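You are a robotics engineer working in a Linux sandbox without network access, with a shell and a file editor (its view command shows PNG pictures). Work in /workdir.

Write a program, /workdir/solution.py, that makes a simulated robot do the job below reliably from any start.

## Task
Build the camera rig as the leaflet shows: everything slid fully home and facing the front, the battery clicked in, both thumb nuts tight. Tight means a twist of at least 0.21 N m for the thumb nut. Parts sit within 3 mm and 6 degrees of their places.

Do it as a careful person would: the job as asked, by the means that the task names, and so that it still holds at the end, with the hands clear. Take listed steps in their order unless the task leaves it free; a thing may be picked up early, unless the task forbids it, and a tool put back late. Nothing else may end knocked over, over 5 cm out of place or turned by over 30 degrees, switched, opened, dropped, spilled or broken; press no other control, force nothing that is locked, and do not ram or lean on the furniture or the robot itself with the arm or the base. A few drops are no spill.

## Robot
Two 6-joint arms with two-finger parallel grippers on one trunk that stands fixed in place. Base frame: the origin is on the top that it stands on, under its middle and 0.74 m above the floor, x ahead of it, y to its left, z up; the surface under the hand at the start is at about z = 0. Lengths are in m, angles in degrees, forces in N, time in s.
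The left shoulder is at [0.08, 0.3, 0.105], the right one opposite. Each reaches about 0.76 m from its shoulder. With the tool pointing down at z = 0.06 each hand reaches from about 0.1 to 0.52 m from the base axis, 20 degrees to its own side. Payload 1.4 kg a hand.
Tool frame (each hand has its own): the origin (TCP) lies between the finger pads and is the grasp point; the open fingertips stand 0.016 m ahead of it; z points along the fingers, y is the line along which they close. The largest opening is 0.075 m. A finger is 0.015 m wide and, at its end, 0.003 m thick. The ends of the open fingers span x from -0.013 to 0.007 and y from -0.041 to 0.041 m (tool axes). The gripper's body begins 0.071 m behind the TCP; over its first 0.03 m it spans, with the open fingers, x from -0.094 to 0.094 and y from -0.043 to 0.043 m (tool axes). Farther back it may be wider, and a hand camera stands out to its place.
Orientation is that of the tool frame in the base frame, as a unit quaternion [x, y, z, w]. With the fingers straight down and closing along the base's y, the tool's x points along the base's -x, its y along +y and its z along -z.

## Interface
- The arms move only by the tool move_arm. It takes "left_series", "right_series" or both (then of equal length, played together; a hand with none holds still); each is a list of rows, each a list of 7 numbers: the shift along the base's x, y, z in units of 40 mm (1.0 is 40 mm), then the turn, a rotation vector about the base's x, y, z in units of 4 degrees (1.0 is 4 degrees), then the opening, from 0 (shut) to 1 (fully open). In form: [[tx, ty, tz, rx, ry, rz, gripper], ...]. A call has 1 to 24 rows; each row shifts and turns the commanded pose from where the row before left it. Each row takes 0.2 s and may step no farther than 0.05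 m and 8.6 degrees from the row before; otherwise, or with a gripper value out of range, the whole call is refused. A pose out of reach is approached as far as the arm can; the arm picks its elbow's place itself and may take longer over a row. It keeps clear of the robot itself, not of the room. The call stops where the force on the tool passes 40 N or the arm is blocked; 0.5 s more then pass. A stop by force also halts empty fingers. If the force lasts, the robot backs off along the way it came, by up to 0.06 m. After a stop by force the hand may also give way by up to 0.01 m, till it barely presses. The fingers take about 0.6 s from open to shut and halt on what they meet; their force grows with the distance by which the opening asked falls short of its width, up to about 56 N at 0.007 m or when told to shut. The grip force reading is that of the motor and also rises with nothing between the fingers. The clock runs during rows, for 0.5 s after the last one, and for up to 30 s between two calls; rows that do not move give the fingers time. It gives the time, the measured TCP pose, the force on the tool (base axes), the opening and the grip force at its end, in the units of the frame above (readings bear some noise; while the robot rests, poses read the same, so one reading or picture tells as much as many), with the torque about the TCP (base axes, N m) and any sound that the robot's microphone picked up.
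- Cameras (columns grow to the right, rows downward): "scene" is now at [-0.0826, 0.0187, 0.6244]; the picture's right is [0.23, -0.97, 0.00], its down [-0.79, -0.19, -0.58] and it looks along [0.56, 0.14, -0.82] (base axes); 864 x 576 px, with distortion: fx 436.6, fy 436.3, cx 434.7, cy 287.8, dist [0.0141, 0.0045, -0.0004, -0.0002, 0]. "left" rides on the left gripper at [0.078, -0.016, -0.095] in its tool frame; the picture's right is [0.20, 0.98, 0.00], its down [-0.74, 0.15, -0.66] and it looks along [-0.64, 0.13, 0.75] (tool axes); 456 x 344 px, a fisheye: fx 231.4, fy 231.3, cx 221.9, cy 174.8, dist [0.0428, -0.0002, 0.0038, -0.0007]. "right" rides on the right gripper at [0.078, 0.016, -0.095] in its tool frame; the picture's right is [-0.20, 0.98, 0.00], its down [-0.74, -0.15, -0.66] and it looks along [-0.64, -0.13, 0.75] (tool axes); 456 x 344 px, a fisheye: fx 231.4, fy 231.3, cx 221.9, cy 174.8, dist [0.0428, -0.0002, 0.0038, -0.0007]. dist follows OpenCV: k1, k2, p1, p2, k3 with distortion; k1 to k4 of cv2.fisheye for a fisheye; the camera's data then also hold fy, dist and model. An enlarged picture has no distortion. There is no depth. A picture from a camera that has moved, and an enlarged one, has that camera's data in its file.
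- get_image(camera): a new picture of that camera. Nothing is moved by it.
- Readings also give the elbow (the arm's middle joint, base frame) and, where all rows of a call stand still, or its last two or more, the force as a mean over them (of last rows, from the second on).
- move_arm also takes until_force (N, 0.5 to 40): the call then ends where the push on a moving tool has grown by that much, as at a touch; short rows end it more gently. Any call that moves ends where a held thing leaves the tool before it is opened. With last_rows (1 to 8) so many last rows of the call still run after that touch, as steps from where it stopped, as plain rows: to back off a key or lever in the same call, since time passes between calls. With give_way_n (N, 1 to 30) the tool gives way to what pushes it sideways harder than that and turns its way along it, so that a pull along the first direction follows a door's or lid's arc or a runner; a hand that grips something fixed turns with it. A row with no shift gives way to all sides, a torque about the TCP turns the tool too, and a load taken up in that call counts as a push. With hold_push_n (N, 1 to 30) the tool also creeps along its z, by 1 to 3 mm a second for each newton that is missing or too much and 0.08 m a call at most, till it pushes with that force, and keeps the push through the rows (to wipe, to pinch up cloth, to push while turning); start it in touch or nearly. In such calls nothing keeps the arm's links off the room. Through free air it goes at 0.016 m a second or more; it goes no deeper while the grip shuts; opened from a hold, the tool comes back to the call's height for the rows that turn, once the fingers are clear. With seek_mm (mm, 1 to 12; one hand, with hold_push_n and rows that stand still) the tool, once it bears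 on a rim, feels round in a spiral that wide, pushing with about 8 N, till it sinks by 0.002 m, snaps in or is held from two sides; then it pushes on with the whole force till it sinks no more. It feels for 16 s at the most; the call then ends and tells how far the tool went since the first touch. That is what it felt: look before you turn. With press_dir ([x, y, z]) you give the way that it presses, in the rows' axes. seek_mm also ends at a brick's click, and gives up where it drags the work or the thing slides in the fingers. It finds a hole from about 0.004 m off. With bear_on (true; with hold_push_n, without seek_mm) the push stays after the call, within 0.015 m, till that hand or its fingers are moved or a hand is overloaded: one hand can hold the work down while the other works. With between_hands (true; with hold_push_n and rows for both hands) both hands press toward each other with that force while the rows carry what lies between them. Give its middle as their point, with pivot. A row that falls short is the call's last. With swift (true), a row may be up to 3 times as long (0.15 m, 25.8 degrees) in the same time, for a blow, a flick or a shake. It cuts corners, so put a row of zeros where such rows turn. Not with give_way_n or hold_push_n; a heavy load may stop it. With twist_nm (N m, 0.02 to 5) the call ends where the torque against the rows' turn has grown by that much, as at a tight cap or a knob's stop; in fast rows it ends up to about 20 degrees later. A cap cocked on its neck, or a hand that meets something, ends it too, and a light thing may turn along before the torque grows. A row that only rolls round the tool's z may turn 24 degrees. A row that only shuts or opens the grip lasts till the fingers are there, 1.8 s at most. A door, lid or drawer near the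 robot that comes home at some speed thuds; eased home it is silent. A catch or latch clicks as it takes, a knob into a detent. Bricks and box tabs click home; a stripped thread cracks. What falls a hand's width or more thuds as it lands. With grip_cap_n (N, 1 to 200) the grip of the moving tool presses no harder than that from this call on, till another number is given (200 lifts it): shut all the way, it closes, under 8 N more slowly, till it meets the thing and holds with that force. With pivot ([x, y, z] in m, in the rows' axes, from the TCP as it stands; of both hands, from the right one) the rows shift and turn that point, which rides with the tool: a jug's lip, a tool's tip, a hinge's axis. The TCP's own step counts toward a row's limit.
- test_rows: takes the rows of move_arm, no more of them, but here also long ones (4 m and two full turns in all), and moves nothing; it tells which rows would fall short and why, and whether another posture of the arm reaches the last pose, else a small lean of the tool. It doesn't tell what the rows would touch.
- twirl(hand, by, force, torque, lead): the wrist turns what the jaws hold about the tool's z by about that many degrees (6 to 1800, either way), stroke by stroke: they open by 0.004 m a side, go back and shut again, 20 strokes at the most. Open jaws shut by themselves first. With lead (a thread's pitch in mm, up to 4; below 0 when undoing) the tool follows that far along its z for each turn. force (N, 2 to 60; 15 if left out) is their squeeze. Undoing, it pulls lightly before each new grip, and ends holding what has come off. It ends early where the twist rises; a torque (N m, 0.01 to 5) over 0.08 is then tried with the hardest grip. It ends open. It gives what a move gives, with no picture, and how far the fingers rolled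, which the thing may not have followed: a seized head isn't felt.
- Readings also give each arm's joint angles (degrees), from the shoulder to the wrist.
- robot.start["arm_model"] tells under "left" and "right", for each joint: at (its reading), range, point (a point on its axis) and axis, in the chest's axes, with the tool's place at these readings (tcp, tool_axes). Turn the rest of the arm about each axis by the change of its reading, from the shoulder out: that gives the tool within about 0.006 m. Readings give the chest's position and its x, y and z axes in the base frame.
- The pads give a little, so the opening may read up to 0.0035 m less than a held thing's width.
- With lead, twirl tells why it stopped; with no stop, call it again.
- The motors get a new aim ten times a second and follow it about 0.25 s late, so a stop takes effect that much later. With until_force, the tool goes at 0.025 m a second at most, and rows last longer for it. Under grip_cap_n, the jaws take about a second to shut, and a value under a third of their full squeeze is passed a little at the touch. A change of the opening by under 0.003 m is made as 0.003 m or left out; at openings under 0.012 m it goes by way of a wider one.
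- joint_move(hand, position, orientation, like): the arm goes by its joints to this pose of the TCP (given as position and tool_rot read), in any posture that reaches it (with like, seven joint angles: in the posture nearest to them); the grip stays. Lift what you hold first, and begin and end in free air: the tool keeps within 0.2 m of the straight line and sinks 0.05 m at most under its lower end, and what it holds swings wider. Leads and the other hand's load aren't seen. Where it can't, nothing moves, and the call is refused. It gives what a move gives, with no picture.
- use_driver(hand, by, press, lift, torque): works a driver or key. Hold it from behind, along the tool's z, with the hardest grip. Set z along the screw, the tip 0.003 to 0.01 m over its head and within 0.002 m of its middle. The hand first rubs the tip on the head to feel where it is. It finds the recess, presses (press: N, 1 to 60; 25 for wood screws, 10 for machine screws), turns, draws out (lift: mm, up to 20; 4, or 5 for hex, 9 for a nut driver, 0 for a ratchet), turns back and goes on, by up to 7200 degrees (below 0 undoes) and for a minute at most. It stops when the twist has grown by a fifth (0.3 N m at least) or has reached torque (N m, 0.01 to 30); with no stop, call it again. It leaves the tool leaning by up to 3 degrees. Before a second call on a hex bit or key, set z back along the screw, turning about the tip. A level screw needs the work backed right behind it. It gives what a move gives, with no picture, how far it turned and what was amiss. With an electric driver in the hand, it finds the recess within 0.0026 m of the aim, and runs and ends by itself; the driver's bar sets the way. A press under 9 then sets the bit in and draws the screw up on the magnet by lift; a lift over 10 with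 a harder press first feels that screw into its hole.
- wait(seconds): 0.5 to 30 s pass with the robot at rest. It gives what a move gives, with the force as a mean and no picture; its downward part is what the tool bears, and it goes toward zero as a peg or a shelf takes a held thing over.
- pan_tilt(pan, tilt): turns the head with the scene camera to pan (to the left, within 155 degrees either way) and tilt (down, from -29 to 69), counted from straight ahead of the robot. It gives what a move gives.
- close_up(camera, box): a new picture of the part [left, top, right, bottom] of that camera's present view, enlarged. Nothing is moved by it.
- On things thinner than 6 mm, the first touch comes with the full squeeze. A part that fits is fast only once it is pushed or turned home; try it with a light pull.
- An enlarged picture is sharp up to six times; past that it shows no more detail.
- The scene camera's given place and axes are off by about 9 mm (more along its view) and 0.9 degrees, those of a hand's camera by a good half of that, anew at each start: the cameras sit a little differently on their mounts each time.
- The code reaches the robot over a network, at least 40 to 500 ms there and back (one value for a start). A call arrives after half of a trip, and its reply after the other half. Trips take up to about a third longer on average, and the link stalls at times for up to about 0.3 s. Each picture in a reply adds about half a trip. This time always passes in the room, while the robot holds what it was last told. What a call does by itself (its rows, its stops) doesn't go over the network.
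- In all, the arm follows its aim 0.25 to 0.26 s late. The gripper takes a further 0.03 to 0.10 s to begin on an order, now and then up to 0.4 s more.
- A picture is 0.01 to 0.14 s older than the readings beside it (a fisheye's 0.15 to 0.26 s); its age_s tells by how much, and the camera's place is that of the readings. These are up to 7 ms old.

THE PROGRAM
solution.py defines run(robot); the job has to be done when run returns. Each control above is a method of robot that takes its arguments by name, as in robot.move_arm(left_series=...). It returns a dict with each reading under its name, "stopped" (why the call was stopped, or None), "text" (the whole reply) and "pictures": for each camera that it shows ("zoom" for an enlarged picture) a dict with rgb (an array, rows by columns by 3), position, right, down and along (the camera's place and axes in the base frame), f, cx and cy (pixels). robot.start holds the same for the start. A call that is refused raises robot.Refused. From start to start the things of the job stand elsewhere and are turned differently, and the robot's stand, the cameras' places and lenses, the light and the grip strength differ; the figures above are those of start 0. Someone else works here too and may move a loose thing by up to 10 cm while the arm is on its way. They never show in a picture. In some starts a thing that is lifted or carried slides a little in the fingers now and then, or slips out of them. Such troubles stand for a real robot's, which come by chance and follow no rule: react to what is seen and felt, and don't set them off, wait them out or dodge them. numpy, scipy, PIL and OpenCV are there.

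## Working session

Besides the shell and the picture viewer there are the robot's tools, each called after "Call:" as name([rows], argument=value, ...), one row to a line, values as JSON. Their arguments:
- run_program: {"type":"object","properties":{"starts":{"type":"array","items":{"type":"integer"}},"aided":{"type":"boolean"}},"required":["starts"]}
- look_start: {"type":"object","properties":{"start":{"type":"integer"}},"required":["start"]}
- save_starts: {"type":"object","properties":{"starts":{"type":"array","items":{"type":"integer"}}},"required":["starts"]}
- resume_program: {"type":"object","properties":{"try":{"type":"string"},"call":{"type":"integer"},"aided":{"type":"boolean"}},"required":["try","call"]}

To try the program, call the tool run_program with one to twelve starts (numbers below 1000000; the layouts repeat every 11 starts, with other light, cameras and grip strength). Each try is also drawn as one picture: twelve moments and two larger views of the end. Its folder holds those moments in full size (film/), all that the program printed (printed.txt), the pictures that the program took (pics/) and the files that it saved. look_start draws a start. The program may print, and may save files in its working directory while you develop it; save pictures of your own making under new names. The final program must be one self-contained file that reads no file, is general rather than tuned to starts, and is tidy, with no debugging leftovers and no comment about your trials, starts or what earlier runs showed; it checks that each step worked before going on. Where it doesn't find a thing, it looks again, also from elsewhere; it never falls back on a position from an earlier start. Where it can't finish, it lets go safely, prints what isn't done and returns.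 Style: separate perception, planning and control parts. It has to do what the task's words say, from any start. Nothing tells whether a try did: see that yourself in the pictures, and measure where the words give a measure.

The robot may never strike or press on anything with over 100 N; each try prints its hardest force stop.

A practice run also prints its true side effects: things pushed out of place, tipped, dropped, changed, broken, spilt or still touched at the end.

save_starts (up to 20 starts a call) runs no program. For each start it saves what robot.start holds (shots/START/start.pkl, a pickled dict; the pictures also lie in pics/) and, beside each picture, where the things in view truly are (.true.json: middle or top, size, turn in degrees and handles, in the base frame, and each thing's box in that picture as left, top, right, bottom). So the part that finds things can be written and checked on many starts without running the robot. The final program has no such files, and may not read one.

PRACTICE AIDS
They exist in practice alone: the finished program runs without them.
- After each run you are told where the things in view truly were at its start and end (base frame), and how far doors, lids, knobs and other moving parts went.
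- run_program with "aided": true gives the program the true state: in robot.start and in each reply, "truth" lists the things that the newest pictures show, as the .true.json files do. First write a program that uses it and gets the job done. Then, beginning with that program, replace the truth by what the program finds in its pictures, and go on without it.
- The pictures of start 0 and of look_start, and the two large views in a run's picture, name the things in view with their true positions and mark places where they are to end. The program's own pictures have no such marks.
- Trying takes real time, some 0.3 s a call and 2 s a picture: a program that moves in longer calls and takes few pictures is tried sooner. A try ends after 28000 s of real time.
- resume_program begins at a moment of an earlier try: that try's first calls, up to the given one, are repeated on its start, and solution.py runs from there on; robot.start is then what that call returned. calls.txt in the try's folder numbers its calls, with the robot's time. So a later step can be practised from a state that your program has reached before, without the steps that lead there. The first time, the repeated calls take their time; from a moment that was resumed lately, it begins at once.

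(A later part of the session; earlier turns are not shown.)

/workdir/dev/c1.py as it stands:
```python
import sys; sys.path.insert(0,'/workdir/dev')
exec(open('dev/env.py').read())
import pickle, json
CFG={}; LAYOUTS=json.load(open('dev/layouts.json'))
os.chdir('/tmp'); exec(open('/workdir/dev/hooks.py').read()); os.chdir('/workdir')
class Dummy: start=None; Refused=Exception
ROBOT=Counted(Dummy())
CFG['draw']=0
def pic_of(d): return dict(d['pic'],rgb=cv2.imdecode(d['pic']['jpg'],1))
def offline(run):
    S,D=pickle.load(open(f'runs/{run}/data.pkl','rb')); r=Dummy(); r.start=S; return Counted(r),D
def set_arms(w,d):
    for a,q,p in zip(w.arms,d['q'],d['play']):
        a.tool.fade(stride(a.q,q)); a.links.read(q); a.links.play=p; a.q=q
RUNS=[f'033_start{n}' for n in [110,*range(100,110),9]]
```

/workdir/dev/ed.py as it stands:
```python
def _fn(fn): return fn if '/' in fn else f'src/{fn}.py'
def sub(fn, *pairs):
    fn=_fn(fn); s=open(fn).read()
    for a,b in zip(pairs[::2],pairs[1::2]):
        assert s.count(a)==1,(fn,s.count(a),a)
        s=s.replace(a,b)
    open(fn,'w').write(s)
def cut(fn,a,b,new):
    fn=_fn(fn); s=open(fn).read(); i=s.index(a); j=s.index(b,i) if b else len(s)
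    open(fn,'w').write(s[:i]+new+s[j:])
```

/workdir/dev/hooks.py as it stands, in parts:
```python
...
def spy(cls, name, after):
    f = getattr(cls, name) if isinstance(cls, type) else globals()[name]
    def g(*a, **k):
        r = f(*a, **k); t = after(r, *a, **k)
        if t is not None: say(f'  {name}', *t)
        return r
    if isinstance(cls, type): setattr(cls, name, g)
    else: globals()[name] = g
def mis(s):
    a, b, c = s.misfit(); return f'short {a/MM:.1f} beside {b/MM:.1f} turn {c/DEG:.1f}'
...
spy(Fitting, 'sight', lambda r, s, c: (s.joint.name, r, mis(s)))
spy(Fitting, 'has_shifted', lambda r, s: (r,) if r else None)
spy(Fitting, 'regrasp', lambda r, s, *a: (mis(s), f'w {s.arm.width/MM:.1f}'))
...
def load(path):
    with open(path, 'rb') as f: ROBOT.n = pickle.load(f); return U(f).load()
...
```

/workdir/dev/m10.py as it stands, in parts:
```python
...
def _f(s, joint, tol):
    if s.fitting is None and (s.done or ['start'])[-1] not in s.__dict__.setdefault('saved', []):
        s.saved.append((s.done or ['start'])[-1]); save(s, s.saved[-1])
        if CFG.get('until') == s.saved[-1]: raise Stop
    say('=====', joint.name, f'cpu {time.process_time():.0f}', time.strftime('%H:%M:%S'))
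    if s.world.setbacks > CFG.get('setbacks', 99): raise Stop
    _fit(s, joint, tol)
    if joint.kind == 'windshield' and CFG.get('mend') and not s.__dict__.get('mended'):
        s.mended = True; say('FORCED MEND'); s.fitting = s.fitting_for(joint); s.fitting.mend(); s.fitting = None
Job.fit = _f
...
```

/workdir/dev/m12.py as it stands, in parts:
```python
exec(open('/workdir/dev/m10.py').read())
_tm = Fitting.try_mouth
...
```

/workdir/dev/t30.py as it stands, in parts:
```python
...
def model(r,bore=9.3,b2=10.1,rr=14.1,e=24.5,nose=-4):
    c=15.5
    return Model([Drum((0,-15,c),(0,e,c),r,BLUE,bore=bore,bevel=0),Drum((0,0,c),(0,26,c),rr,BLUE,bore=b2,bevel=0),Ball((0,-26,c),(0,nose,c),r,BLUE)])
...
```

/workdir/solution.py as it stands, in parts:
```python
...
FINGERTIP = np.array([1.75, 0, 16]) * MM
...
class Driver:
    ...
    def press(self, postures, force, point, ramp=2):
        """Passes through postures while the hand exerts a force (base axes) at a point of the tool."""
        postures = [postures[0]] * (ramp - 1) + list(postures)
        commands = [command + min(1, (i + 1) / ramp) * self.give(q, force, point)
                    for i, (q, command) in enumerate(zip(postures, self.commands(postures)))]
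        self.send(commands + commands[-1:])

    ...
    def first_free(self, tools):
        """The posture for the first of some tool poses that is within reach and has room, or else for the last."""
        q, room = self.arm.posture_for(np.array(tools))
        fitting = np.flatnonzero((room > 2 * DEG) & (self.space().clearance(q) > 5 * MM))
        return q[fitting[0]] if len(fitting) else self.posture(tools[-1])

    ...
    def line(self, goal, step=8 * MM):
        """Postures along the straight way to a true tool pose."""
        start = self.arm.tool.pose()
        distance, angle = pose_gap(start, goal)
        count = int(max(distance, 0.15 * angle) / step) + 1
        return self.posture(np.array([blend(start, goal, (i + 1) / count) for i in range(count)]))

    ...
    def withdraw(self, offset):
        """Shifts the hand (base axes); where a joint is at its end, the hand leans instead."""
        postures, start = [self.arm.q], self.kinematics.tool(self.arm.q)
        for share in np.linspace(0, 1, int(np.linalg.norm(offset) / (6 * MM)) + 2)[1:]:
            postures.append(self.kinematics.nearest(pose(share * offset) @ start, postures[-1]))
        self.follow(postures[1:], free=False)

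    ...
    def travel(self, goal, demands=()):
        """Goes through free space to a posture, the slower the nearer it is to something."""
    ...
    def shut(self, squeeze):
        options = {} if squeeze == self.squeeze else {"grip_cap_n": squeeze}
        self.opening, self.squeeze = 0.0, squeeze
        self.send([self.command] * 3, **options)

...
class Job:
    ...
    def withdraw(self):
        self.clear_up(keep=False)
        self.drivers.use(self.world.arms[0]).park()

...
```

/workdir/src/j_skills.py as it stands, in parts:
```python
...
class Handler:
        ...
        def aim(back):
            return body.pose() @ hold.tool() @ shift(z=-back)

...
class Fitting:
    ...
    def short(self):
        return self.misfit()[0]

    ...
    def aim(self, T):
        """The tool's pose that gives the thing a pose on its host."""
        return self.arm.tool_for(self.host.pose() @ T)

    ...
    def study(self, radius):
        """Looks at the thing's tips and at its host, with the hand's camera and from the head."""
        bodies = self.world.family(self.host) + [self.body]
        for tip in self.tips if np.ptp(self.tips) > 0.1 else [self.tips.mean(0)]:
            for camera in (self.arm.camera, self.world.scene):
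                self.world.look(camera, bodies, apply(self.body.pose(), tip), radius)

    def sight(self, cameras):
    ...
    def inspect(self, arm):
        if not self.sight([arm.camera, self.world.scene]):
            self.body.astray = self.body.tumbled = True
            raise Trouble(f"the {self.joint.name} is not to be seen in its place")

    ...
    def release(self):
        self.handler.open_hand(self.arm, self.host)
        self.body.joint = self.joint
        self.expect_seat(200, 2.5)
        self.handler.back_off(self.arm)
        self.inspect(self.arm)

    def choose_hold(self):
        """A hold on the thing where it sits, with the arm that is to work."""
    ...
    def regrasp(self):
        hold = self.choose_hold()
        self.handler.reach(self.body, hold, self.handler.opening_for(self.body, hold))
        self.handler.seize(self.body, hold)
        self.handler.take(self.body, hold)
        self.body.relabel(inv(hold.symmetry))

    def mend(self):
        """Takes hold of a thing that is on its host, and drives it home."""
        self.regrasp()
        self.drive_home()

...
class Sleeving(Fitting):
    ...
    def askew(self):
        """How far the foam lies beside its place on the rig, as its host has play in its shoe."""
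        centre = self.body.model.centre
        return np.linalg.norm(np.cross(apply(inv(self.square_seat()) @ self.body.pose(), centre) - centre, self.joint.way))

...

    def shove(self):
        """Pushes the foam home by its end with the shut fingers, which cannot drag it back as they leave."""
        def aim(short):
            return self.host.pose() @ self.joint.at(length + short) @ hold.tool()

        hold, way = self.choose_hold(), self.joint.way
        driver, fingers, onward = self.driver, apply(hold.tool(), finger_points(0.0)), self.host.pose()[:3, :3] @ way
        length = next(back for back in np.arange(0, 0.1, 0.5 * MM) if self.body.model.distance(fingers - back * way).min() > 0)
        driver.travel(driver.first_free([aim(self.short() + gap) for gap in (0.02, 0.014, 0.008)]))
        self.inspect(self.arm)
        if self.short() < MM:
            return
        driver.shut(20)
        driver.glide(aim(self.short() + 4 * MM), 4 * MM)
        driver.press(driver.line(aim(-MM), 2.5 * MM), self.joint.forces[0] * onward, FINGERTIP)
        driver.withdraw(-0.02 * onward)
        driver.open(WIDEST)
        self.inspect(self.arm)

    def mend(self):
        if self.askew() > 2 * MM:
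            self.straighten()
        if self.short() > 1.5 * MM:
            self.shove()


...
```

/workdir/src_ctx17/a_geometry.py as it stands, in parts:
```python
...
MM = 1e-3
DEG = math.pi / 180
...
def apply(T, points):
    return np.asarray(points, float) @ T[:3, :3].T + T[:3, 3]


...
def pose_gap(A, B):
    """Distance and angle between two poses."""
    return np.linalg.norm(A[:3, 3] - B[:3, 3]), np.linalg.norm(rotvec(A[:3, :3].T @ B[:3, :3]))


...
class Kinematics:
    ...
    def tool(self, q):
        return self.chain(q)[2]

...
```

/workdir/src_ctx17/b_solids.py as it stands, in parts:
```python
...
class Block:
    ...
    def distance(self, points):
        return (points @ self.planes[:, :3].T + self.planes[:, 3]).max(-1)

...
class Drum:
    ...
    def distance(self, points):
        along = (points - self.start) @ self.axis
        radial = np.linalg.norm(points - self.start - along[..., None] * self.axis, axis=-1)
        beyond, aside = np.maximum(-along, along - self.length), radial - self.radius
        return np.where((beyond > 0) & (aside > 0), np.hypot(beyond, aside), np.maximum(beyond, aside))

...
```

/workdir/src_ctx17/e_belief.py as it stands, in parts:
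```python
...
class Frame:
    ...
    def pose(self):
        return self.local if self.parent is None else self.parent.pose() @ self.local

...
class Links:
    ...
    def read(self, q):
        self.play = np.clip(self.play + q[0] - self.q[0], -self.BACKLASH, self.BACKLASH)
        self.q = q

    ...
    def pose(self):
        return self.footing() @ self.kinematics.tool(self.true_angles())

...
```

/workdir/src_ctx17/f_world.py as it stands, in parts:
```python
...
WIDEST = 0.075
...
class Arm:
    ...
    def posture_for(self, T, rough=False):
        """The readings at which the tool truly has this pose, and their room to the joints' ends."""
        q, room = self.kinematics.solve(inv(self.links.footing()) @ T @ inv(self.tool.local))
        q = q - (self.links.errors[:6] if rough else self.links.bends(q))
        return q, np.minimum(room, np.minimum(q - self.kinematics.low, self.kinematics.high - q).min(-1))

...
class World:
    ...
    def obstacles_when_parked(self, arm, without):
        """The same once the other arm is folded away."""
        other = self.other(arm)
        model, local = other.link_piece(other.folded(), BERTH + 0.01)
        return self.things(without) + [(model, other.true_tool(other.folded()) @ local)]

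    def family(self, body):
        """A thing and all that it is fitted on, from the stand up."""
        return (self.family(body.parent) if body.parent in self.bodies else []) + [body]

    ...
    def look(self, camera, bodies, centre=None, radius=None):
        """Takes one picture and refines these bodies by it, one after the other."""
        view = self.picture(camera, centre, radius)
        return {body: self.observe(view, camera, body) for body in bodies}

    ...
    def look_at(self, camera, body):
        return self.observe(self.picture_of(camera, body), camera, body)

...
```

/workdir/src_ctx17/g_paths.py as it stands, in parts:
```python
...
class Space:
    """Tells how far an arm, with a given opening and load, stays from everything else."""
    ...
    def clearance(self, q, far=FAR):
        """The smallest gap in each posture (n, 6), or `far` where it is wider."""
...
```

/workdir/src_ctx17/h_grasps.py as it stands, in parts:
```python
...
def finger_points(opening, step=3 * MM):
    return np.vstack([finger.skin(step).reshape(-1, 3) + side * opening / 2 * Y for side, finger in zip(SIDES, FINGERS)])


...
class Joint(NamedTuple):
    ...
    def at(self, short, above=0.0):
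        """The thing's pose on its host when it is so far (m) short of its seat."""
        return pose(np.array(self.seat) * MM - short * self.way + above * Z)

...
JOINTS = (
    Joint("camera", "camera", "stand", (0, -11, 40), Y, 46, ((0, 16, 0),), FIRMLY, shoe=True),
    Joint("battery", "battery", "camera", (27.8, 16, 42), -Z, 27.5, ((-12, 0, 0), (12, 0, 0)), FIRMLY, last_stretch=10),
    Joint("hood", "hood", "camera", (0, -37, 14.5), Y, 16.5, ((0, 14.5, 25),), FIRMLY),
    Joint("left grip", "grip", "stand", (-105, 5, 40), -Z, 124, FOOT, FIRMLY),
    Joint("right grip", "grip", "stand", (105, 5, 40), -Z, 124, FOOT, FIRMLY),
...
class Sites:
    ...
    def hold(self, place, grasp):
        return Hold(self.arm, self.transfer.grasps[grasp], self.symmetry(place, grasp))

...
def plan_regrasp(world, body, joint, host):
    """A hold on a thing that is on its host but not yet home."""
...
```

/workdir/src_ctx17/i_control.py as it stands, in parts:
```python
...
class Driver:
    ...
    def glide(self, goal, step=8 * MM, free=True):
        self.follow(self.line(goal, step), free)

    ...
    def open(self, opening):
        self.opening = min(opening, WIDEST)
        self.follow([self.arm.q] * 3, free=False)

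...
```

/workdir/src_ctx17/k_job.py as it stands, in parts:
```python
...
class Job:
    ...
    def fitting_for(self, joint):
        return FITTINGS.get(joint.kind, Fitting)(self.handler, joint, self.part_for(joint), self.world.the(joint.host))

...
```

View /workdir/out/a.png

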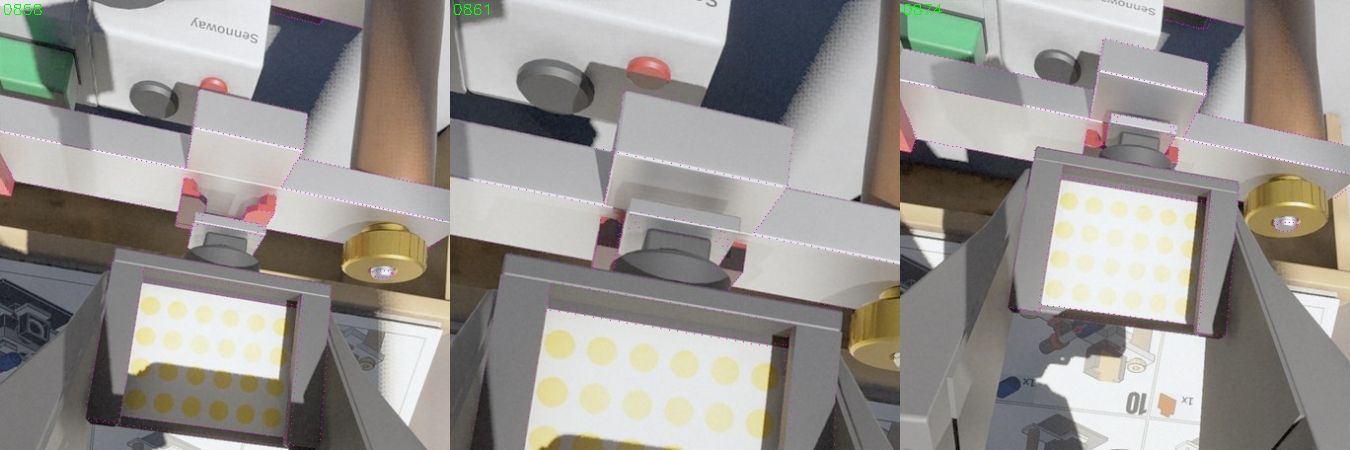

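```bash
cd /workdir; python3 - <<'E'
exec(open('dev/ed.py').read())
sub('j_skills','''        """Looks at the thing's tips and at its host, with the hand's camera and from the head."""
        bodies = self.world.family(self.host) + [self.body]
        for tip in self.tips if np.ptp(self.tips) > 0.1 else [self.tips.mean(0)]:
            for camera in (self.arm.camera, self.world.scene):
                self.world.look(camera, bodies, apply(self.body.pose(), tip), radius)
''','''        """Looks at the thing's tips and its host from the hand and the head, and at all of it if it seems to have swung."""
        bodies, local = self.world.family(self.host) + [self.body], self.body.local
        for tip in self.tips if np.ptp(self.tips) > 0.1 else [self.tips.mean(0)]:
            for camera in (self.arm.camera, self.world.scene):
                self.world.look(camera, bodies, apply(self.body.pose(), tip), radius)
        if pose_gap(local, self.body.local)[1] > 5 * DEG:
            self.world.look_at(self.arm.camera, self.body)
''')
s=open('dev/m10.py').read()
s=s.replace("s.fitting.mend(); s.fitting = None","f = s.fitting; f.regrasp(); f.driver.glide(f.aim(joint.at(7 * MM)), 3 * MM, free=False); f.release(); s.fitting = None")
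open('dev/m10.py','w').write(s)
h=open('dev/hooks.py').read()
if 'shove' not in h:
    h=h.replace("spy(Fitting, 'has_shifted'","spy(Sleeving, 'shove', lambda r, s: (mis(s), s.arm.hand, np.round(s.host.pose()[:3, :3].T @ s.arm.tool.pose()[:3, 1:3], 2).T.tolist()))\nspy(Fitting, 'has_shifted'")
    open('dev/hooks.py','w').write(h)
E
cat > dev/t43.py <<'E'
exec(open('dev/c1.py').read())
for n in range(167,179):
    try: job=load(f'/workdir/runs/086_start{n}/state_windshield.pkl')
    except Exception as e: print(n,e); continue
    j=JOINTS[-1]; f=job.fitting_for(j); hold=plan_regrasp(job.world,f.body,j,f.host)
    fingers=apply(hold.tool(),finger_points(0.0))
    L=next(b for b in np.arange(0,0.1,0.5*MM) if f.body.model.distance(fingers-b*j.way).min()>0)
    T=np.array([f.host.pose()@j.at(L+s)@hold.tool() for s in (0.03,0.02,0.01,-0.001)])
    q,room=hold.arm.posture_for(T)
    sp=Space(hold.arm,job.world.obstacles_when_parked(hold.arm,[f.body]),job.world.wall,WIDEST)
    print(n,hold.arm.hand,hold.tool()[:3,1].round(2),hold.tool()[:3,2].round(2),round(L*1e3,1),(room/DEG).round(0),(sp.clearance(q)*1e3).round(0))
E
python3 dev/t43.py
```

```text
167 [Errno 2] No such file or directory: '/workdir/runs/086_start167/state_windshield.pkl'
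168 [Errno 2] No such file or directory: '/workdir/runs/086_start168/state_windshield.pkl'
169 [Errno 2] No such file or directory: '/workdir/runs/086_start169/state_windshield.pkl'
170 right [ 0.  0. -1.] [-0.64  0.77 -0.  ] 38.0 [28. 28. 28. 28.] [-1.  6. 13. 21.]
171 left [ 0.26  0.   -0.97] [-0.68  0.71 -0.18] 38.5 [5. 5. 5. 5.] [18. 23. 30. 22.]
172 [Errno 2] No such file or directory: '/workdir/runs/086_start172/state_windshield.pkl'
173 [Errno 2] No such file or directory: '/workdir/runs/086_start173/state_windshield.pkl'
174 [Errno 2] No such file or directory: '/workdir/runs/086_start174/state_windshield.pkl'
175 [Errno 2] No such file or directory: '/workdir/runs/086_start175/state_windshield.pkl'
176 [Errno 2] No such file or directory: '/workdir/runs/086_start176/state_windshield.pkl'
177 [Errno 2] No such file or directory: '/workdir/runs/086_start177/state_windshield.pkl'
178 [Errno 2] No such file or directory: '/workdir/runs/086_start178/state_windshield.pkl'
```

```bash
cd /workdir; sed -n '/^def make_finger/,$p' src/c_models.py; sed -n '/^class Ball/,/^class /p' src/b_solids.py
```

```text
def make_finger(side):
    """A finger in the tool's axes; its tip touches the plane y = 0."""
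    def section(z, back, thick):
        front, inner = 7 + 1.5 * (16 - z) / 66, -0.2 + 2.6 * (16 - z) / 66
        return [(x, side * y, z) for x in (front, back) for y in (inner, thick)]

    tip, bend, kink = section(16, -3.5, 3.1), section(2, -18.1, 5.4), section(-11, -28.2, 7.5)
    middle, root, plate = section(-35, -46.9, 17.3), section(-50, -62, 23.4), section(-70, -96, 24)
    return Model([Block(tip + bend + kink, STEEL, 0), Block(kink + middle, STEEL, 0),
                  Block(middle + root, STEEL, drawn=False), Block(section(-50, -96, 24) + plate, STEEL, drawn=False)])


def make_palm(hand):
    """The gripper's body and its camera, in the tool's axes."""
    y = -17 if hand == "left" else 17
    return Model([box((-96, 7), 43, (-91, -62), STEEL, drawn=False), box((-96, -70), 16, (-116, -88), STEEL, drawn=False),
                  Drum((-44, 0, -88), (-44, 0, -196), 30, STEEL, drawn=False),
                  Drum((-20, y / 2, -120), (80, y, -108), 7, STEEL, drawn=False),
                  Drum((85, y - 15, -106), (85, y + 15, -106), 17, STEEL, drawn=False)])


MODELS = make_models()
FINGERS = [make_finger(side) for side in SIDES]
PALMS = {hand: make_palm(hand) for hand in HANDS}
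POLE = Model([Drum((0, 0, 0), (0, 0, 45), 52, STEEL, drawn=False), Drum((0, 0, 0), (0, 0, 560), 28, STEEL, drawn=False)])
MOUNTS = [Model([box((20, 100), span(side, 193, 407), (0, 66), STEEL, drawn=False)]) for side in SIDES]
KEEP_OUT = MOUNTS + [Model([Drum((0, 0, 0), (0, 0, 50), 57, STEEL, drawn=False), Drum((0, 0, 0), (0, 0, 560), 36, STEEL, drawn=False)])]
class Ball(Drum):
    """The ellipsoid that fills a drum."""

    def __init__(self, start, end, radius, colour):
        super().__init__(start, end, radius, colour)
        self.middle = (self.start + self.end) / 2
        self.shape = np.array([self.radius * self.u, self.radius * self.v, self.length / 2 * self.axis])
        self.to_sphere = np.linalg.inv(self.shape)

    def edges(self, step):
        return ()

    def flanks(self, eye, step):
        eye = (eye - self.middle) @ self.to_sphere
        normals, tangents = Drum(0 * eye, eye, 1, None).ring(int(2 * math.pi * self.radius / step))
        points = eye / (eye @ eye) + math.sqrt(max(0.0, 1 - 1 / (eye @ eye))) * normals
        return self.middle + points @ self.shape, unit(tangents @ self.shape)

    def cast(self, eye, rays):
        eye, rays = (eye - self.middle) @ self.to_sphere, rays @ self.to_sphere
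        a, b = (rays * rays).sum(1), rays @ eye
        square = b * b - a * (eye @ eye - 1)
        t = (-b - np.sqrt(np.maximum(square, 0))) / a
        return np.where((square > 0) & (t > 0), t, np.inf), unit((eye + t[:, None] * rays) @ self.to_sphere.T)


def box(x, y, z, colour, bevel=0.4, drawn=True):
    """A block from its spans in mm; a single number stands for plus and minus that much."""
    spans = [(-s, s) if np.isscalar(s) else s for s in (x, y, z)]
    return Block(list(itertools.product(*spans)), colour, bevel, drawn)


def slab(outline, z, colour, bevel=0.4, drawn=True):
    """An upright prism on a convex outline."""
    return Block([(x, y, h) for x, y in outline for h in z], colour, bevel, drawn)


class Model:
```

```bash
cd /workdir; python3 - <<'E'
exec(open('dev/ed.py').read())
s=open('src/j_skills.py').read()
a=s.index('    def shove(self):'); b=s.index('    def mend(self):\n        if self.askew()')
s=s[:a]+'''    def shove(self):
        """Pushes the foam home by its end with the shut fingers, which cannot drag it back as they leave."""
        def aim(short):
            return self.host.pose() @ self.joint.at(short + lead) @ pose(end, rotation) @ pose(-FINGERTIP)

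        model, way, rotation = self.body.model, self.joint.way, self.choose_hold().tool()[:3, :3]
        end, lead = model.centre + (model.low - model.centre) * way, 4 * MM * np.linalg.norm(np.cross(rotation[:, 2], way))
        driver, onward = self.driver, self.host.pose()[:3, :3] @ way
        driver.shut(20)
        driver.travel(driver.first_free([aim(self.short() + gap) for gap in (0.02, 0.014, 0.008)]))
        self.inspect(self.arm)
        if self.short() > MM:
            driver.glide(aim(self.short() + 4 * MM), 4 * MM)
            driver.press(driver.line(aim(-MM), 2.5 * MM), self.joint.forces[0] * onward, FINGERTIP)
            driver.withdraw(-0.02 * onward)
            self.inspect(self.arm)

'''+s[b:]
open('src/j_skills.py','w').write(s)
E
python3 dev/build.py dev/m10.py setbacks=25 mend=1 && python3 -c "import ast;ast.parse(open('solution.py').read())"; tail -22 solution.py | head -12 | cut -c1-250
```

```text
    say('=====', joint.name, f'cpu {time.process_time():.0f}', time.strftime('%H:%M:%S'))
    if s.world.setbacks > CFG.get('setbacks', 99): raise Stop
    _fit(s, joint, tol)
    if joint.kind == 'windshield' and CFG.get('mend') and not s.__dict__.get('mended'):
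        s.mended = True; say('FORCED MEND'); s.fitting = s.fitting_for(joint); f = s.fitting; f.regrasp(); f.driver.glide(f.aim(joint.at(7 * MM)), 3 * MM, free=False); f.release(); s.fitting = None
Job.fit = _f
def run(robot):
    global ROBOT
    ROBOT = Counted(robot)
    if 'state' in CFG: job = load('/workdir/runs/' + CFG['state'])
    else:
        if robot.start.get('truth'): TRUE.extend(layout_of(robot))
```

Call:
run_program(starts=[179,180,181,182,183,184,185,186,187,188,189,190])

```text
start 179: the program ran to its end; ended at 2482 s after 1310 calls; force stops 1, the hardest at 40 N; side effects: none; picture: runs/087_start179/film.png
truly, at the start (base frame, m): rig stand middle [0.455, 0.049, 0.082], turned -136.0 degrees; compact camera middle [0.61, 0.232, 0.035], turned -101.0 degrees; lens hood middle [0.729, 0.278, 0.025], turned -5.0 degrees; wooden grip middle [0.819, 0.283, 0.048], turned 62.0 degrees; wooden grip middle [0.272, -0.206, 0.048], turned 15.0 degrees; top bar middle [0.356, 0.287, 0.009], turned 74.0 degrees; camera light middle [0.177, -0.149, 0.03], turned 114.0 degrees; colour filter middle [0.231, -0.03, 0.034], turned -109.0 degrees; shotgun microphone middle [0.232, 0.108, 0.024], turned 37.0 degrees; foam windshield middle [0.135, -0.009, 0.015], turned 165.0 degrees; camera battery middle [0.483, 0.233, 0.022], turned -111.0 degrees; thumb nut middle [0.429, 0.18, 0.008], turned -147.0 degrees; thumb nut middle [0.296, 0.044, 0.008], turned 104.0 degrees; filter holder middle [0.231, -0.03, 0.011], turned -109.0 degrees; rig leaflet middle [0.611, -0.116, 0.273], turned -135.0 degrees
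truly, at the end (base frame, m): rig stand middle [0.455, 0.049, 0.082], turned -136.0 degrees; compact camera middle [0.447, 0.058, 0.075], turned -136.0 degrees; lens hood middle [0.423, 0.084, 0.079], turned -136.0 degrees; wooden grip middle [0.535, 0.117, 0.087], turned 7.0 degrees; wooden grip middle [0.383, -0.028, 0.087], turned 71.0 degrees; top bar middle [0.452, 0.053, 0.144], turned -136.0 degrees; camera light middle [0.492, 0.077, 0.177], turned -136.0 degrees; colour filter middle [0.486, 0.082, 0.195], turned -136.0 degrees; shotgun microphone middle [0.422, 0.021, 0.171], turned -136.0 degrees; foam windshield middle [0.401, 0.042, 0.18], turned -136.0 degrees; thumb nut middle [0.535, 0.118, 0.154], turned 159.0 degrees; thumb nut middle [0.383, -0.027, 0.154], turned 129.0 degrees
Setback: the hood is not where it was.
Setback: no grasp reaches the microphone where it sits.
Setback: no grasp reaches the microphone where it sits.
Setback: no grasp reaches the microphone where it sits.
Setback: the windshield does not sit as it should.
Setback: no grasp takes the windshield to its seat.
Setback: the windshield is not to be found.
Not done: microphone, windshield.

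start 180: the program ran to its end; ended at 2572 s after 1206 calls; force stops 0; side effects: none; picture: runs/087_start180/film.png
truly, at the start (base frame, m): rig stand middle [0.432, 0.2, 0.082], turned -134.0 degrees; compact camera middle [0.617, 0.34, 0.035], turned -119.0 degrees; lens hood middle [0.425, 0.496, 0.025], turned 114.0 degrees; wooden grip middle [0.736, 0.306, 0.048], turned -111.0 degrees; wooden grip middle [0.176, 0.167, 0.048], turned 128.0 degrees; top bar middle [0.24, 0.41, 0.009], turned -180.0 degrees; camera light middle [0.239, -0.104, 0.03], turned 117.0 degrees; colour filter middle [0.255, 0.081, 0.034], turned -149.0 degrees; shotgun microphone middle [0.379, -0.191, 0.024], turned -177.0 degrees; foam windshield middle [0.198, 0.001, 0.015], turned 136.0 degrees; camera battery middle [0.491, 0.397, 0.008], turned 104.0 degrees; thumb nut middle [0.363, 0.296, 0.008], turned -140.0 degrees; thumb nut middle [0.277, 0.192, 0.008], turned -134.0 degrees; rig leaflet middle [0.611, 0.026, 0.273], turned -135.0 degrees; filter holder middle [0.255, 0.081, 0.011], turned -149.0 degrees
truly, at the end (base frame, m): rig stand middle [0.432, 0.2, 0.082], turned -134.0 degrees; compact camera middle [0.423, 0.208, 0.075], turned -134.0 degrees; lens hood middle [0.397, 0.233, 0.079], turned -134.0 degrees; wooden grip middle [0.509, 0.272, 0.087], turned -132.0 degrees; wooden grip middle [0.362, 0.121, 0.087], turned 66.0 degrees; top bar middle [0.428, 0.205, 0.144], turned -134.0 degrees; camera light middle [0.466, 0.231, 0.177], turned -135.0 degrees; colour filter middle [0.461, 0.235, 0.195], turned -135.0 degrees; shotgun microphone middle [0.401, 0.169, 0.171], turned -134.0 degrees; foam windshield middle [0.381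, 0.189, 0.18], turned -134.0 degrees; camera battery middle [0.416, 0.176, 0.104], turned 46.0 degrees; thumb nut middle [0.508, 0.272, 0.154], turned 136.0 degrees; thumb nut middle [0.363, 0.121, 0.154], turned 89.0 degrees
Setback: the microphone has slipped.
The rig is built.

start 181: the program ran to its end; ended at 2029 s after 1061 calls; force stops 1, the hardest at 40 N; side effects: none; picture: runs/087_start181/film.png
truly, at the start (base frame, m): rig stand middle [0.425, 0.3, 0.082], turned -90.0 degrees; compact camera middle [0.453, 0.545, 0.035], turned -3.0 degrees; lens hood middle [0.278, 0.607, 0.025], turned -20.0 degrees; wooden grip middle [0.416, 0.763, 0.048], turned 52.0 degrees; wooden grip middle [0.181, 0.18, 0.048], turned 27.0 degrees; top bar middle [0.202, 0.373, 0.009], turned -82.0 degrees; camera light middle [0.465, 0.039, 0.03], turned 14.0 degrees; colour filter middle [0.382, 0.075, 0.034], turned -85.0 degrees; shotgun microphone middle [0.317, 0.048, 0.024], turned 13.0 degrees; foam windshield middle [0.483, -0.107, 0.015], turned 158.0 degrees; camera battery middle [0.356, 0.533, 0.008], turned 6.0 degrees; thumb nut middle [0.411, 0.463, 0.008], turned -126.0 degrees; thumb nut middle [0.292, 0.268, 0.008], turned 46.0 degrees; filter holder middle [0.382, 0.075, 0.011], turned -85.0 degrees
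truly, at the end (base frame, m): rig stand middle [0.425, 0.3, 0.082], turned -90.0 degrees; compact camera middle [0.413, 0.3, 0.075], turned -89.0 degrees; lens hood middle [0.376, 0.3, 0.079], turned -89.0 degrees; wooden grip middle [0.43, 0.195, 0.087], turned -64.0 degrees; wooden grip middle [0.429, 0.406, 0.087], turned 18.0 degrees; top bar middle [0.418, 0.3, 0.144], turned -90.0 degrees; camera light middle [0.428, 0.346, 0.177], turned -89.0 degrees; colour filter middle [0.421, 0.345, 0.195], turned -89.0 degrees; shotgun microphone middle [0.423, 0.255, 0.171], turned -88.0 degrees; foam windshield middle [0.394, 0.254, 0.18], turned -87.0 degrees; camera battery middle [0.43, 0.272, 0.104], turned 91.0 degrees; thumb nut middle [0.429, 0.405, 0.154], turned -29.0 degrees; thumb nut middle [0.43, 0.195, 0.154], turned -89.0 degrees
Setback: the windshield does not sit as it should.
The rig is built.

start 182: the program ran to its end; ended at 2062 s after 983 calls; force stops 0; side effects: none; picture: runs/087_start182/film.png
truly, at the start (base frame, m): rig stand middle [0.407, 0.159, 0.082], turned -135.0 degrees; compact camera middle [0.553, 0.317, 0.035], turned -166.0 degrees; lens hood middle [0.528, 0.456, 0.025], turned 108.0 degrees; wooden grip middle [0.693, 0.392, 0.048], turned 50.0 degrees; wooden grip middle [0.16, -0.058, 0.048], turned 81.0 degrees; top bar middle [0.268, 0.426, 0.009], turned -127.0 degrees; camera light middle [0.09, -0.102, 0.03], turned -56.0 degrees; colour filter middle [0.243, 0.019, 0.034], turned -123.0 degrees; shotgun microphone middle [0.264, -0.097, 0.024], turned -170.0 degrees; foam windshield middle [0.105, 0.153, 0.015], turned -17.0 degrees; camera battery middle [0.422, 0.411, 0.008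], turned 123.0 degrees; thumb nut middle [0.343, 0.273, 0.008], turned -114.0 degrees; thumb nut middle [0.245, 0.145, 0.008], turned -112.0 degrees; filter holder middle [0.243, 0.019, 0.011], turned -123.0 degrees; rig leaflet middle [0.575, -0.01, 0.273], turned -135.0 degrees
truly, at the end (base frame, m): rig stand middle [0.406, 0.16, 0.082], turned -135.0 degrees; compact camera middle [0.397, 0.168, 0.075], turned -135.0 degrees; lens hood middle [0.372, 0.194, 0.079], turned -135.0 degrees; wooden grip middle [0.484, 0.23, 0.087], turned -38.0 degrees; wooden grip middle [0.334, 0.083, 0.087], turned 75.0 degrees; top bar middle [0.401, 0.164, 0.144], turned -135.0 degrees; camera light middle [0.44, 0.189, 0.177], turned -135.0 degrees; colour filter middle [0.435, 0.194, 0.195], turned -135.0 degrees; shotgun microphone middle [0.372, 0.129, 0.171], turned -135.0 degrees; foam windshield middle [0.352, 0.15, 0.18], turned -135.0 degrees; camera battery middle [0.389, 0.136, 0.104], turned 45.0 degrees; thumb nut middle [0.484, 0.23, 0.154], turned 162.0 degrees; thumb nut middle [0.334, 0.083, 0.154], turned 101.0 degrees
The rig is built.

start 183: the program ran to its end; ended at 2074 s after 1149 calls; force stops 0; side effects: none; picture: runs/087_start183/film.png
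truly, at the start (base frame, m): rig stand middle [0.537, 0.11, 0.082], turned -142.0 degrees; compact camera middle [0.647, 0.291, 0.035], turned -131.0 degrees; lens hood middle [0.745, 0.374, 0.025], turned 4.0 degrees; wooden grip middle [0.626, 0.391, 0.048], turned -84.0 degrees; wooden grip middle [0.371, -0.278, 0.048], turned 128.0 degrees; top bar middle [0.341, 0.271, 0.009], turned 31.0 degrees; camera light middle [0.129, -0.133, 0.03], turned 24.0 degrees; colour filter middle [0.369, -0.058, 0.034], turned -116.0 degrees; shotgun microphone middle [0.271, -0.132, 0.024], turned -129.0 degrees; foam windshield middle [0.21, 0.102, 0.015], turned -19.0 degrees; camera battery middle [0.558, 0.358, 0.008], turned -6.0 degrees; thumb nut middle [0.459, 0.246, 0.008], turned -62.0 degrees; thumb nut middle [0.389, 0.138, 0.008], turned 114.0 degrees; filter holder middle [0.369, -0.058, 0.011], turned -116.0 degrees; rig leaflet middle [0.681, -0.045, 0.273], turned -135.0 degrees
truly, at the end (base frame, m): rig stand middle [0.538, 0.121, 0.082], turned -148.0 degrees; compact camera middle [0.533, 0.131, 0.075], turned -148.0 degrees; lens hood middle [0.514, 0.162, 0.079], turned -148.0 degrees; wooden grip middle [0.63, 0.172, 0.087], turned 169.0 degrees; wooden grip middle [0.451, 0.062, 0.087], turned 161.0 degrees; top bar middle [0.535, 0.126, 0.144], turned -149.0 degrees; camera light middle [0.578, 0.141, 0.177], turned -148.0 degrees; colour filter middle [0.574, 0.147, 0.195], turned -149.0 degrees; shotgun microphone middle [0.5, 0.098, 0.171], turned -150.0 degrees; foam windshield middle [0.486, 0.123, 0.18], turned -150.0 degrees; camera battery middle [0.518, 0.102, 0.104], turned 31.0 degrees; thumb nut middle [0.63, 0.172, 0.154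], turned -61.0 degrees; thumb nut middle [0.451, 0.062, 0.154], turned 143.0 degrees
Setback: a pose is out of the left arm's reach.
Setback: the left grip sticks on its way.
Setback: the microphone sticks on its way.
The rig is built.

start 184: the program ran to its end; ended at 1981 s after 977 calls; force stops 0; side effects: none; picture: runs/087_start184/film.png
truly, at the start (base frame, m): rig stand middle [0.446, -0.181, 0.082], turned -40.0 degrees; compact camera middle [0.28, -0.008, 0.035], turned -20.0 degrees; lens hood middle [0.126, 0.071, 0.025], turned -43.0 degrees; wooden grip middle [0.107, -0.121, 0.048], turned 58.0 degrees; wooden grip middle [0.609, -0.248, 0.048], turned -140.0 degrees; top bar middle [0.233, -0.294, 0.009], turned -51.0 degrees; camera light middle [0.717, -0.523, 0.03], turned 125.0 degrees; colour filter middle [0.602, -0.354, 0.034], turned -58.0 degrees; shotgun microphone middle [0.642, -0.46, 0.024], turned -108.0 degrees; foam windshield middle [0.359, -0.436, 0.015], turned 124.0 degrees; camera battery middle [0.229, -0.11, 0.008], turned -20.0 degrees; thumb nut middle [0.324, -0.251, 0.008], turned -9.0 degrees; thumb nut middle [0.423, -0.349, 0.008], turned -30.0 degrees; rig leaflet middle [0.611, -0.029, 0.273], turned -45.0 degrees
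truly, at the end (base frame, m): rig stand middle [0.446, -0.18, 0.082], turned -40.0 degrees; compact camera middle [0.438, -0.189, 0.075], turned -40.0 degrees; lens hood middle [0.415, -0.217, 0.079], turned -40.0 degrees; wooden grip middle [0.369, -0.108, 0.087], turned 60.0 degrees; wooden grip middle [0.529, -0.244, 0.087], turned -177.0 degrees; top bar middle [0.442, -0.185, 0.144], turned -40.0 degrees; camera light middle [0.414, -0.149, 0.177], turned -40.0 degrees; colour filter middle [0.41, -0.154, 0.195], turned -40.0 degrees; shotgun microphone middle [0.479, -0.21, 0.171], turned -40.0 degrees; foam windshield middle [0.462, -0.231, 0.18], turned -40.0 degrees; camera battery middle [0.471, -0.195, 0.104], turned 140.0 degrees; thumb nut middle [0.369, -0.109, 0.154], turned -147.0 degrees; thumb nut middle [0.529, -0.244, 0.154], turned -56.0 degrees
The rig is built.

start 185: the program ran to its end; ended at 2419 s after 1150 calls; force stops 1, the hardest at 40 N; side effects: none; picture: runs/087_start185/film.png
truly, at the start (base frame, m): rig stand middle [0.397, 0.092, 0.082], turned -133.0 degrees; compact camera middle [0.572, 0.258, 0.035], turned -150.0 degrees; lens hood middle [0.717, 0.306, 0.025], turned -55.0 degrees; wooden grip middle [0.711, 0.232, 0.048], turned 6.0 degrees; wooden grip middle [0.217, -0.159, 0.048], turned 76.0 degrees; top bar middle [0.298, 0.388, 0.009], turned -136.0 degrees; camera light middle [0.116, -0.125, 0.03], turned -169.0 degrees; colour filter middle [0.216, -0.034, 0.034], turned -131.0 degrees; shotgun microphone middle [0.021, -0.186, 0.024], turned 134.0 degrees; foam windshield middle [0.208, 0.216, 0.015], turned -60.0 degrees; camera battery middle [0.351, 0.227, 0.022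], turned -129.0 degrees; thumb nut middle [0.389, 0.302, 0.008], turned -10.0 degrees; thumb nut middle [0.246, 0.135, 0.008], turned -4.0 degrees; filter holder middle [0.216, -0.034, 0.011], turned -131.0 degrees; rig leaflet middle [0.575, -0.08, 0.273], turned -135.0 degrees
truly, at the end (base frame, m): rig stand middle [0.398, 0.092, 0.082], turned -134.0 degrees; compact camera middle [0.389, 0.101, 0.075], turned -134.0 degrees; lens hood middle [0.363, 0.126, 0.079], turned -134.0 degrees; wooden grip middle [0.329, 0.013, 0.087], turned -148.0 degrees; wooden grip middle [0.474, 0.165, 0.087], turned 145.0 degrees; top bar middle [0.392, 0.096, 0.144], turned -134.0 degrees; camera light middle [0.431, 0.122, 0.177], turned -133.0 degrees; colour filter middle [0.426, 0.127, 0.195], turned -133.0 degrees; shotgun microphone middle [0.363, 0.062, 0.171], turned -136.0 degrees; foam windshield middle [0.344, 0.082, 0.18], turned -136.0 degrees; camera battery middle [0.382, 0.069, 0.104], turned -134.0 degrees; thumb nut middle [0.474, 0.165, 0.154], turned -2.0 degrees; thumb nut middle [0.329, 0.013, 0.154], turned -21.0 degrees
Setback: the grip is not where it was.
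Setback: the windshield does not go on.
Setback: no grasp reaches the microphone where it sits.
Setback: no grasp reaches the microphone where it sits.
Setback: no grasp reaches the microphone where it sits.
Not done: microphone.

start 186: the program ran to its end; ended at 2406 s after 1086 calls; force stops 1, the hardest at 41 N; side effects: none; picture: runs/087_start186/film.png
truly, at the start (base frame, m): rig stand middle [0.434, 0.051, 0.082], turned -135.0 degrees; compact camera middle [0.622, 0.208, 0.035], turned 98.0 degrees; lens hood middle [0.594, 0.375, 0.025], turned -90.0 degrees; wooden grip middle [0.669, 0.323, 0.048], turned -17.0 degrees; wooden grip middle [0.13, -0.126, 0.048], turned 172.0 degrees; top bar middle [0.288, 0.246, 0.009], turned -123.0 degrees; camera light middle [0.352, -0.315, 0.03], turned 88.0 degrees; colour filter middle [0.284, -0.068, 0.034], turned -125.0 degrees; shotgun microphone middle [0.29, -0.175, 0.024], turned -71.0 degrees; foam windshield middle [0.151, 0.074, 0.015], turned 152.0 degrees; camera battery middle [0.52, 0.337, 0.008], turned -171.0 degrees; thumb nut middle [0.42, 0.217, 0.008], turned 100.0 degrees; thumb nut middle [0.275, 0.084, 0.008], turned -160.0 degrees; filter holder middle [0.284, -0.068, 0.011], turned -125.0 degrees; rig leaflet middle [0.611, -0.116, 0.273], turned -135.0 degrees
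truly, at the end (base frame, m): rig stand middle [0.435, 0.051, 0.082], turned -135.0 degrees; compact camera middle [0.427, 0.059, 0.075], turned -135.0 degrees; lens hood middle [0.401, 0.085, 0.079], turned -135.0 degrees; wooden grip middle [0.513, 0.121, 0.087], turned -50.0 degrees; wooden grip middle [0.363, -0.026, 0.087], turned 32.0 degrees; top bar middle [0.43, 0.055, 0.144], turned -135.0 degrees; camera light middle [0.47, 0.081, 0.177], turned -135.0 degrees; colour filter middle [0.464, 0.085, 0.195], turned -135.0 degrees; shotgun microphone middle [0.401, 0.021, 0.171], turned -135.0 degrees; foam windshield middle [0.381, 0.041, 0.18], turned -135.0 degrees; camera battery middle [0.419, 0.028, 0.104], turned 45.0 degrees; thumb nut middle [0.513, 0.121, 0.154], turned 69.0 degrees; thumb nut middle [0.364, -0.027, 0.154], turned -165.0 degrees
Setback: the nut is not where it was.
Setback: the microphone has slipped.
Setback: the microphone does not stand as it was put down.
Setback: no grasp reaches the microphone where it sits.
Setback: no grasp reaches the microphone where it sits.
Setback: no grasp reaches the microphone where it sits.
Not done: microphone.

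start 187: the program ran to its end; ended at 2396 s after 1162 calls; force stops 0; side effects: none; picture: runs/087_start187/film.png
truly, at the start (base frame, m): rig stand middle [0.434, 0.018, 0.082], turned -137.0 degrees; compact camera middle [0.584, 0.206, 0.035], turned 171.0 degrees; lens hood middle [0.675, 0.124, 0.025], turned -105.0 degrees; wooden grip middle [0.452, 0.317, 0.048], turned -145.0 degrees; wooden grip middle [0.341, -0.185, 0.048], turned -126.0 degrees; top bar middle [0.207, 0.221, 0.009], turned -118.0 degrees; camera light middle [0.25, -0.198, 0.03], turned 55.0 degrees; colour filter middle [0.278, 0.066, 0.034], turned -164.0 degrees; shotgun microphone middle [0.19, -0.059, 0.024], turned 45.0 degrees; foam windshield middle [0.115, 0.043, 0.015], turned 119.0 degrees; camera battery middle [0.435, 0.208, 0.022], turned -126.0 degrees; thumb nut middle [0.359, 0.131, 0.008], turned -115.0 degrees; thumb nut middle [0.284, -0.093, 0.008], turned 44.0 degrees; filter holder middle [0.278, 0.066, 0.011], turned -164.0 degrees; rig leaflet middle [0.575, -0.151, 0.273], turned -135.0 degrees
truly, at the end (base frame, m): rig stand middle [0.439, 0.017, 0.082], turned -140.0 degrees; compact camera middle [0.431, 0.027, 0.075], turned -142.0 degrees; lens hood middle [0.409, 0.055, 0.079], turned -142.0 degrees; wooden grip middle [0.524, 0.08, 0.087], turned 101.0 degrees; wooden grip middle [0.361, -0.054, 0.087], turned -95.0 degrees; top bar middle [0.435, 0.021, 0.144], turned -141.0 degrees; camera light middle [0.476, 0.042, 0.177], turned -142.0 degrees; colour filter middle [0.471, 0.047, 0.195], turned -141.0 degrees; shotgun microphone middle [0.401, -0.009, 0.171], turned -140.0 degrees; foam windshield middle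 [0.381, 0.014, 0.18], turned -139.0 degrees; camera battery middle [0.42, -0.004, 0.104], turned -142.0 degrees; thumb nut middle [0.523, 0.08, 0.154], turned -68.0 degrees; thumb nut middle [0.361, -0.054, 0.154], turned 41.0 degrees
Setback: the left arm was stopped: stopped in row 19 (left hand): the arm was blocked; the commanded pose is now the measured one.
Setback: the bar has slipped.
Setback: the bar is not to be seen in the fingers.
Setback: the bar does not stand as it was put down.
Setback: no grasp reaches the microphone where it sits.
Setback: no grasp reaches the microphone where it sits.
Setback: no grasp reaches the microphone where it sits.
Not done: microphone.

start 188: the program ran to its end; ended at 2262 s after 1122 calls; force stops 1, the hardest at 40 N; side effects: none; picture: runs/087_start188/film.png
truly, at the start (base frame, m): rig stand middle [0.434, 0.107, 0.082], turned -89.0 degrees; compact camera middle [0.443, 0.304, 0.035], turned -90.0 degrees; lens hood middle [0.281, 0.376, 0.025], turned -179.0 degrees; wooden grip middle [0.364, 0.281, 0.048], turned 25.0 degrees; wooden grip middle [0.341, -0.148, 0.048], turned 138.0 degrees; top bar middle [0.178, 0.175, 0.009], turned 81.0 degrees; camera light middle [0.272, 0.057, 0.03], turned 13.0 degrees; colour filter middle [0.482, -0.116, 0.034], turned -58.0 degrees; shotgun microphone middle [0.647, -0.177, 0.024], turned 125.0 degrees; foam windshield middle [0.257, -0.21, 0.015], turned -166.0 degrees; camera battery middle [0.283, 0.26, 0.008], turned -106.0 degrees; thumb nut middle [0.309, 0.121, 0.008], turned 74.0 degrees; thumb nut middle [0.281, -0.037, 0.008], turned -3.0 degrees; filter holder middle [0.482, -0.116, 0.011], turned -58.0 degrees; rig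 leaflet middle [0.664, 0.1, 0.273], turned -90.0 degrees
truly, at the end (base frame, m): rig stand middle [0.434, 0.107, 0.082], turned -89.0 degrees; compact camera middle [0.422, 0.106, 0.075], turned -89.0 degrees; lens hood middle [0.386, 0.106, 0.079], turned -89.0 degrees; wooden grip middle [0.437, 0.211, 0.087], turned 82.0 degrees; wooden grip middle [0.441, 0.002, 0.087], turned 59.0 degrees; top bar middle [0.428, 0.107, 0.144], turned -89.0 degrees; camera light middle [0.437, 0.152, 0.177], turned -89.0 degrees; colour filter middle [0.43, 0.151, 0.195], turned -89.0 degrees; shotgun microphone middle [0.434, 0.062, 0.171], turned -89.0 degrees; foam windshield middle [0.406, 0.062, 0.18], turned -89.0 degrees; camera battery middle [0.439, 0.078, 0.104], turned 91.0 degrees; thumb nut middle [0.437, 0.212, 0.154], turned 124.0 degrees; thumb nut middle [0.441, 0.002, 0.154], turned 9.0 degrees
Setback: the camera has slipped.
Setback: the battery is not where it was.
The rig is built.

start 189: the program ran to its end; ended at 2217 s after 1002 calls; force stops 1, the hardest at 40 N; side effects: none; picture: runs/087_start189/film.png
truly, at the start (base frame, m): rig stand middle [0.484, 0.168, 0.082], turned -136.0 degrees; compact camera middle [0.674, 0.258, 0.035], turned -133.0 degrees; lens hood middle [0.695, 0.393, 0.025], turned -16.0 degrees; wooden grip middle [0.749, 0.328, 0.048], turned 103.0 degrees; wooden grip middle [0.354, -0.066, 0.048], turned 129.0 degrees; top bar middle [0.357, 0.458, 0.009], turned 8.0 degrees; camera light middle [0.322, -0.178, 0.03], turned 55.0 degrees; colour filter middle [0.336, 0.025, 0.034], turned -167.0 degrees; shotgun microphone middle [0.26, 0.101, 0.024], turned 151.0 degrees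; foam windshield middle [0.205, -0.097, 0.015], turned -175.0 degrees; camera battery middle [0.581, 0.338, 0.008], turned 73.0 degrees; thumb nut middle [0.465, 0.344, 0.008], turned -112.0 degrees; thumb nut middle [0.384, 0.261, 0.008], turned -61.0 degrees; filter holder middle [0.336, 0.024, 0.011], turned -167.0 degrees; rig leaflet middle [0.646, -0.01, 0.273], turned -135.0 degrees
truly, at the end (base frame, m): rig stand middle [0.483, 0.169, 0.082], turned -136.0 degrees; compact camera middle [0.475, 0.177, 0.075], turned -136.0 degrees; lens hood middle [0.45, 0.203, 0.079], turned -136.0 degrees; wooden grip middle [0.563, 0.238, 0.087], turned 65.0 degrees; wooden grip middle [0.411, 0.092, 0.087], turned 92.0 degrees; top bar middle [0.48, 0.173, 0.144], turned -136.0 degrees; camera light middle [0.52, 0.197, 0.177], turned -136.0 degrees; colour filter middle [0.514, 0.202, 0.195], turned -136.0 degrees; shotgun microphone middle [0.45, 0.139, 0.171], turned -136.0 degrees; foam windshield middle [0.431, 0.159, 0.18], turned -136.0 degrees; camera battery middle [0.466, 0.145, 0.104], turned 44.0 degrees; thumb nut middle [0.562, 0.238, 0.154], turned -96.0 degrees; thumb nut middle [0.411, 0.092, 0.154], turned -88.0 degrees
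Setback: no grasp reaches the microphone where it sits.
Setback: no grasp reaches the microphone where it sits.
Setback: no grasp reaches the microphone where it sits.
Not done: microphone.

start 190: the program ran to its end; ended at 2151 s after 1110 calls; force stops 1, the hardest at 40 N; side effects: none; picture: runs/087_start190/film.png
truly, at the start (base frame, m): rig stand middle [0.455, 0.049, 0.082], turned -136.0 degrees; compact camera middle [0.61, 0.232, 0.035], turned -101.0 degrees; lens hood middle [0.729, 0.278, 0.025], turned -5.0 degrees; wooden grip middle [0.819, 0.283, 0.048], turned 62.0 degrees; wooden grip middle [0.272, -0.206, 0.048], turned 15.0 degrees; top bar middle [0.356, 0.287, 0.009], turned 74.0 degrees; camera light middle [0.177, -0.149, 0.03], turned 114.0 degrees; colour filter middle [0.231, -0.03, 0.034], turned -109.0 degrees; shotgun microphone middle [0.232, 0.108, 0.024], turned 37.0 degrees; foam windshield middle [0.135, -0.009, 0.015], turned 165.0 degrees; camera battery middle [0.483, 0.233, 0.022], turned -111.0 degrees; thumb nut middle [0.429, 0.18, 0.008], turned -147.0 degrees; thumb nut middle [0.296, 0.044, 0.008], turned 104.0 degrees; filter holder middle [0.231, -0.03, 0.011], turned -109.0 degrees; rig leaflet middle [0.611, -0.116, 0.273], turned -135.0 degrees
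truly, at the end (base frame, m): rig stand middle [0.455, 0.049, 0.082], turned -137.0 degrees; compact camera middle [0.447, 0.058, 0.075], turned -137.0 degrees; lens hood middle [0.423, 0.084, 0.079], turned -137.0 degrees; wooden grip middle [0.535, 0.118, 0.087], turned 80.0 degrees; wooden grip middle [0.383, -0.027, 0.087], turned -75.0 degrees; top bar middle [0.452, 0.053, 0.144], turned -137.0 degrees; camera light middle [0.492, 0.077, 0.177], turned -137.0 degrees; colour filter middle [0.487, 0.083, 0.195], turned -137.0 degrees; shotgun microphone middle [0.421, 0.02, 0.171], turned -136.0 degrees; foam windshield middle [0.402, 0.04, 0.18], turned 44.0 degrees; camera battery middle [0.438, 0.026, 0.104], turned -137.0 degrees; thumb nut middle [0.535, 0.117, 0.154], turned 146.0 degrees; thumb nut middle [0.383, -0.027, 0.154], turned 132.0 degrees
Setback: no grasp takes the grip to its seat.
Setback: the windshield is not where it was.
Setback: no grasp reaches the microphone where it sits.
Setback: no grasp reaches the microphone where it sits.
Setback: no grasp reaches the microphone where it sits.
Not done: microphone.
```

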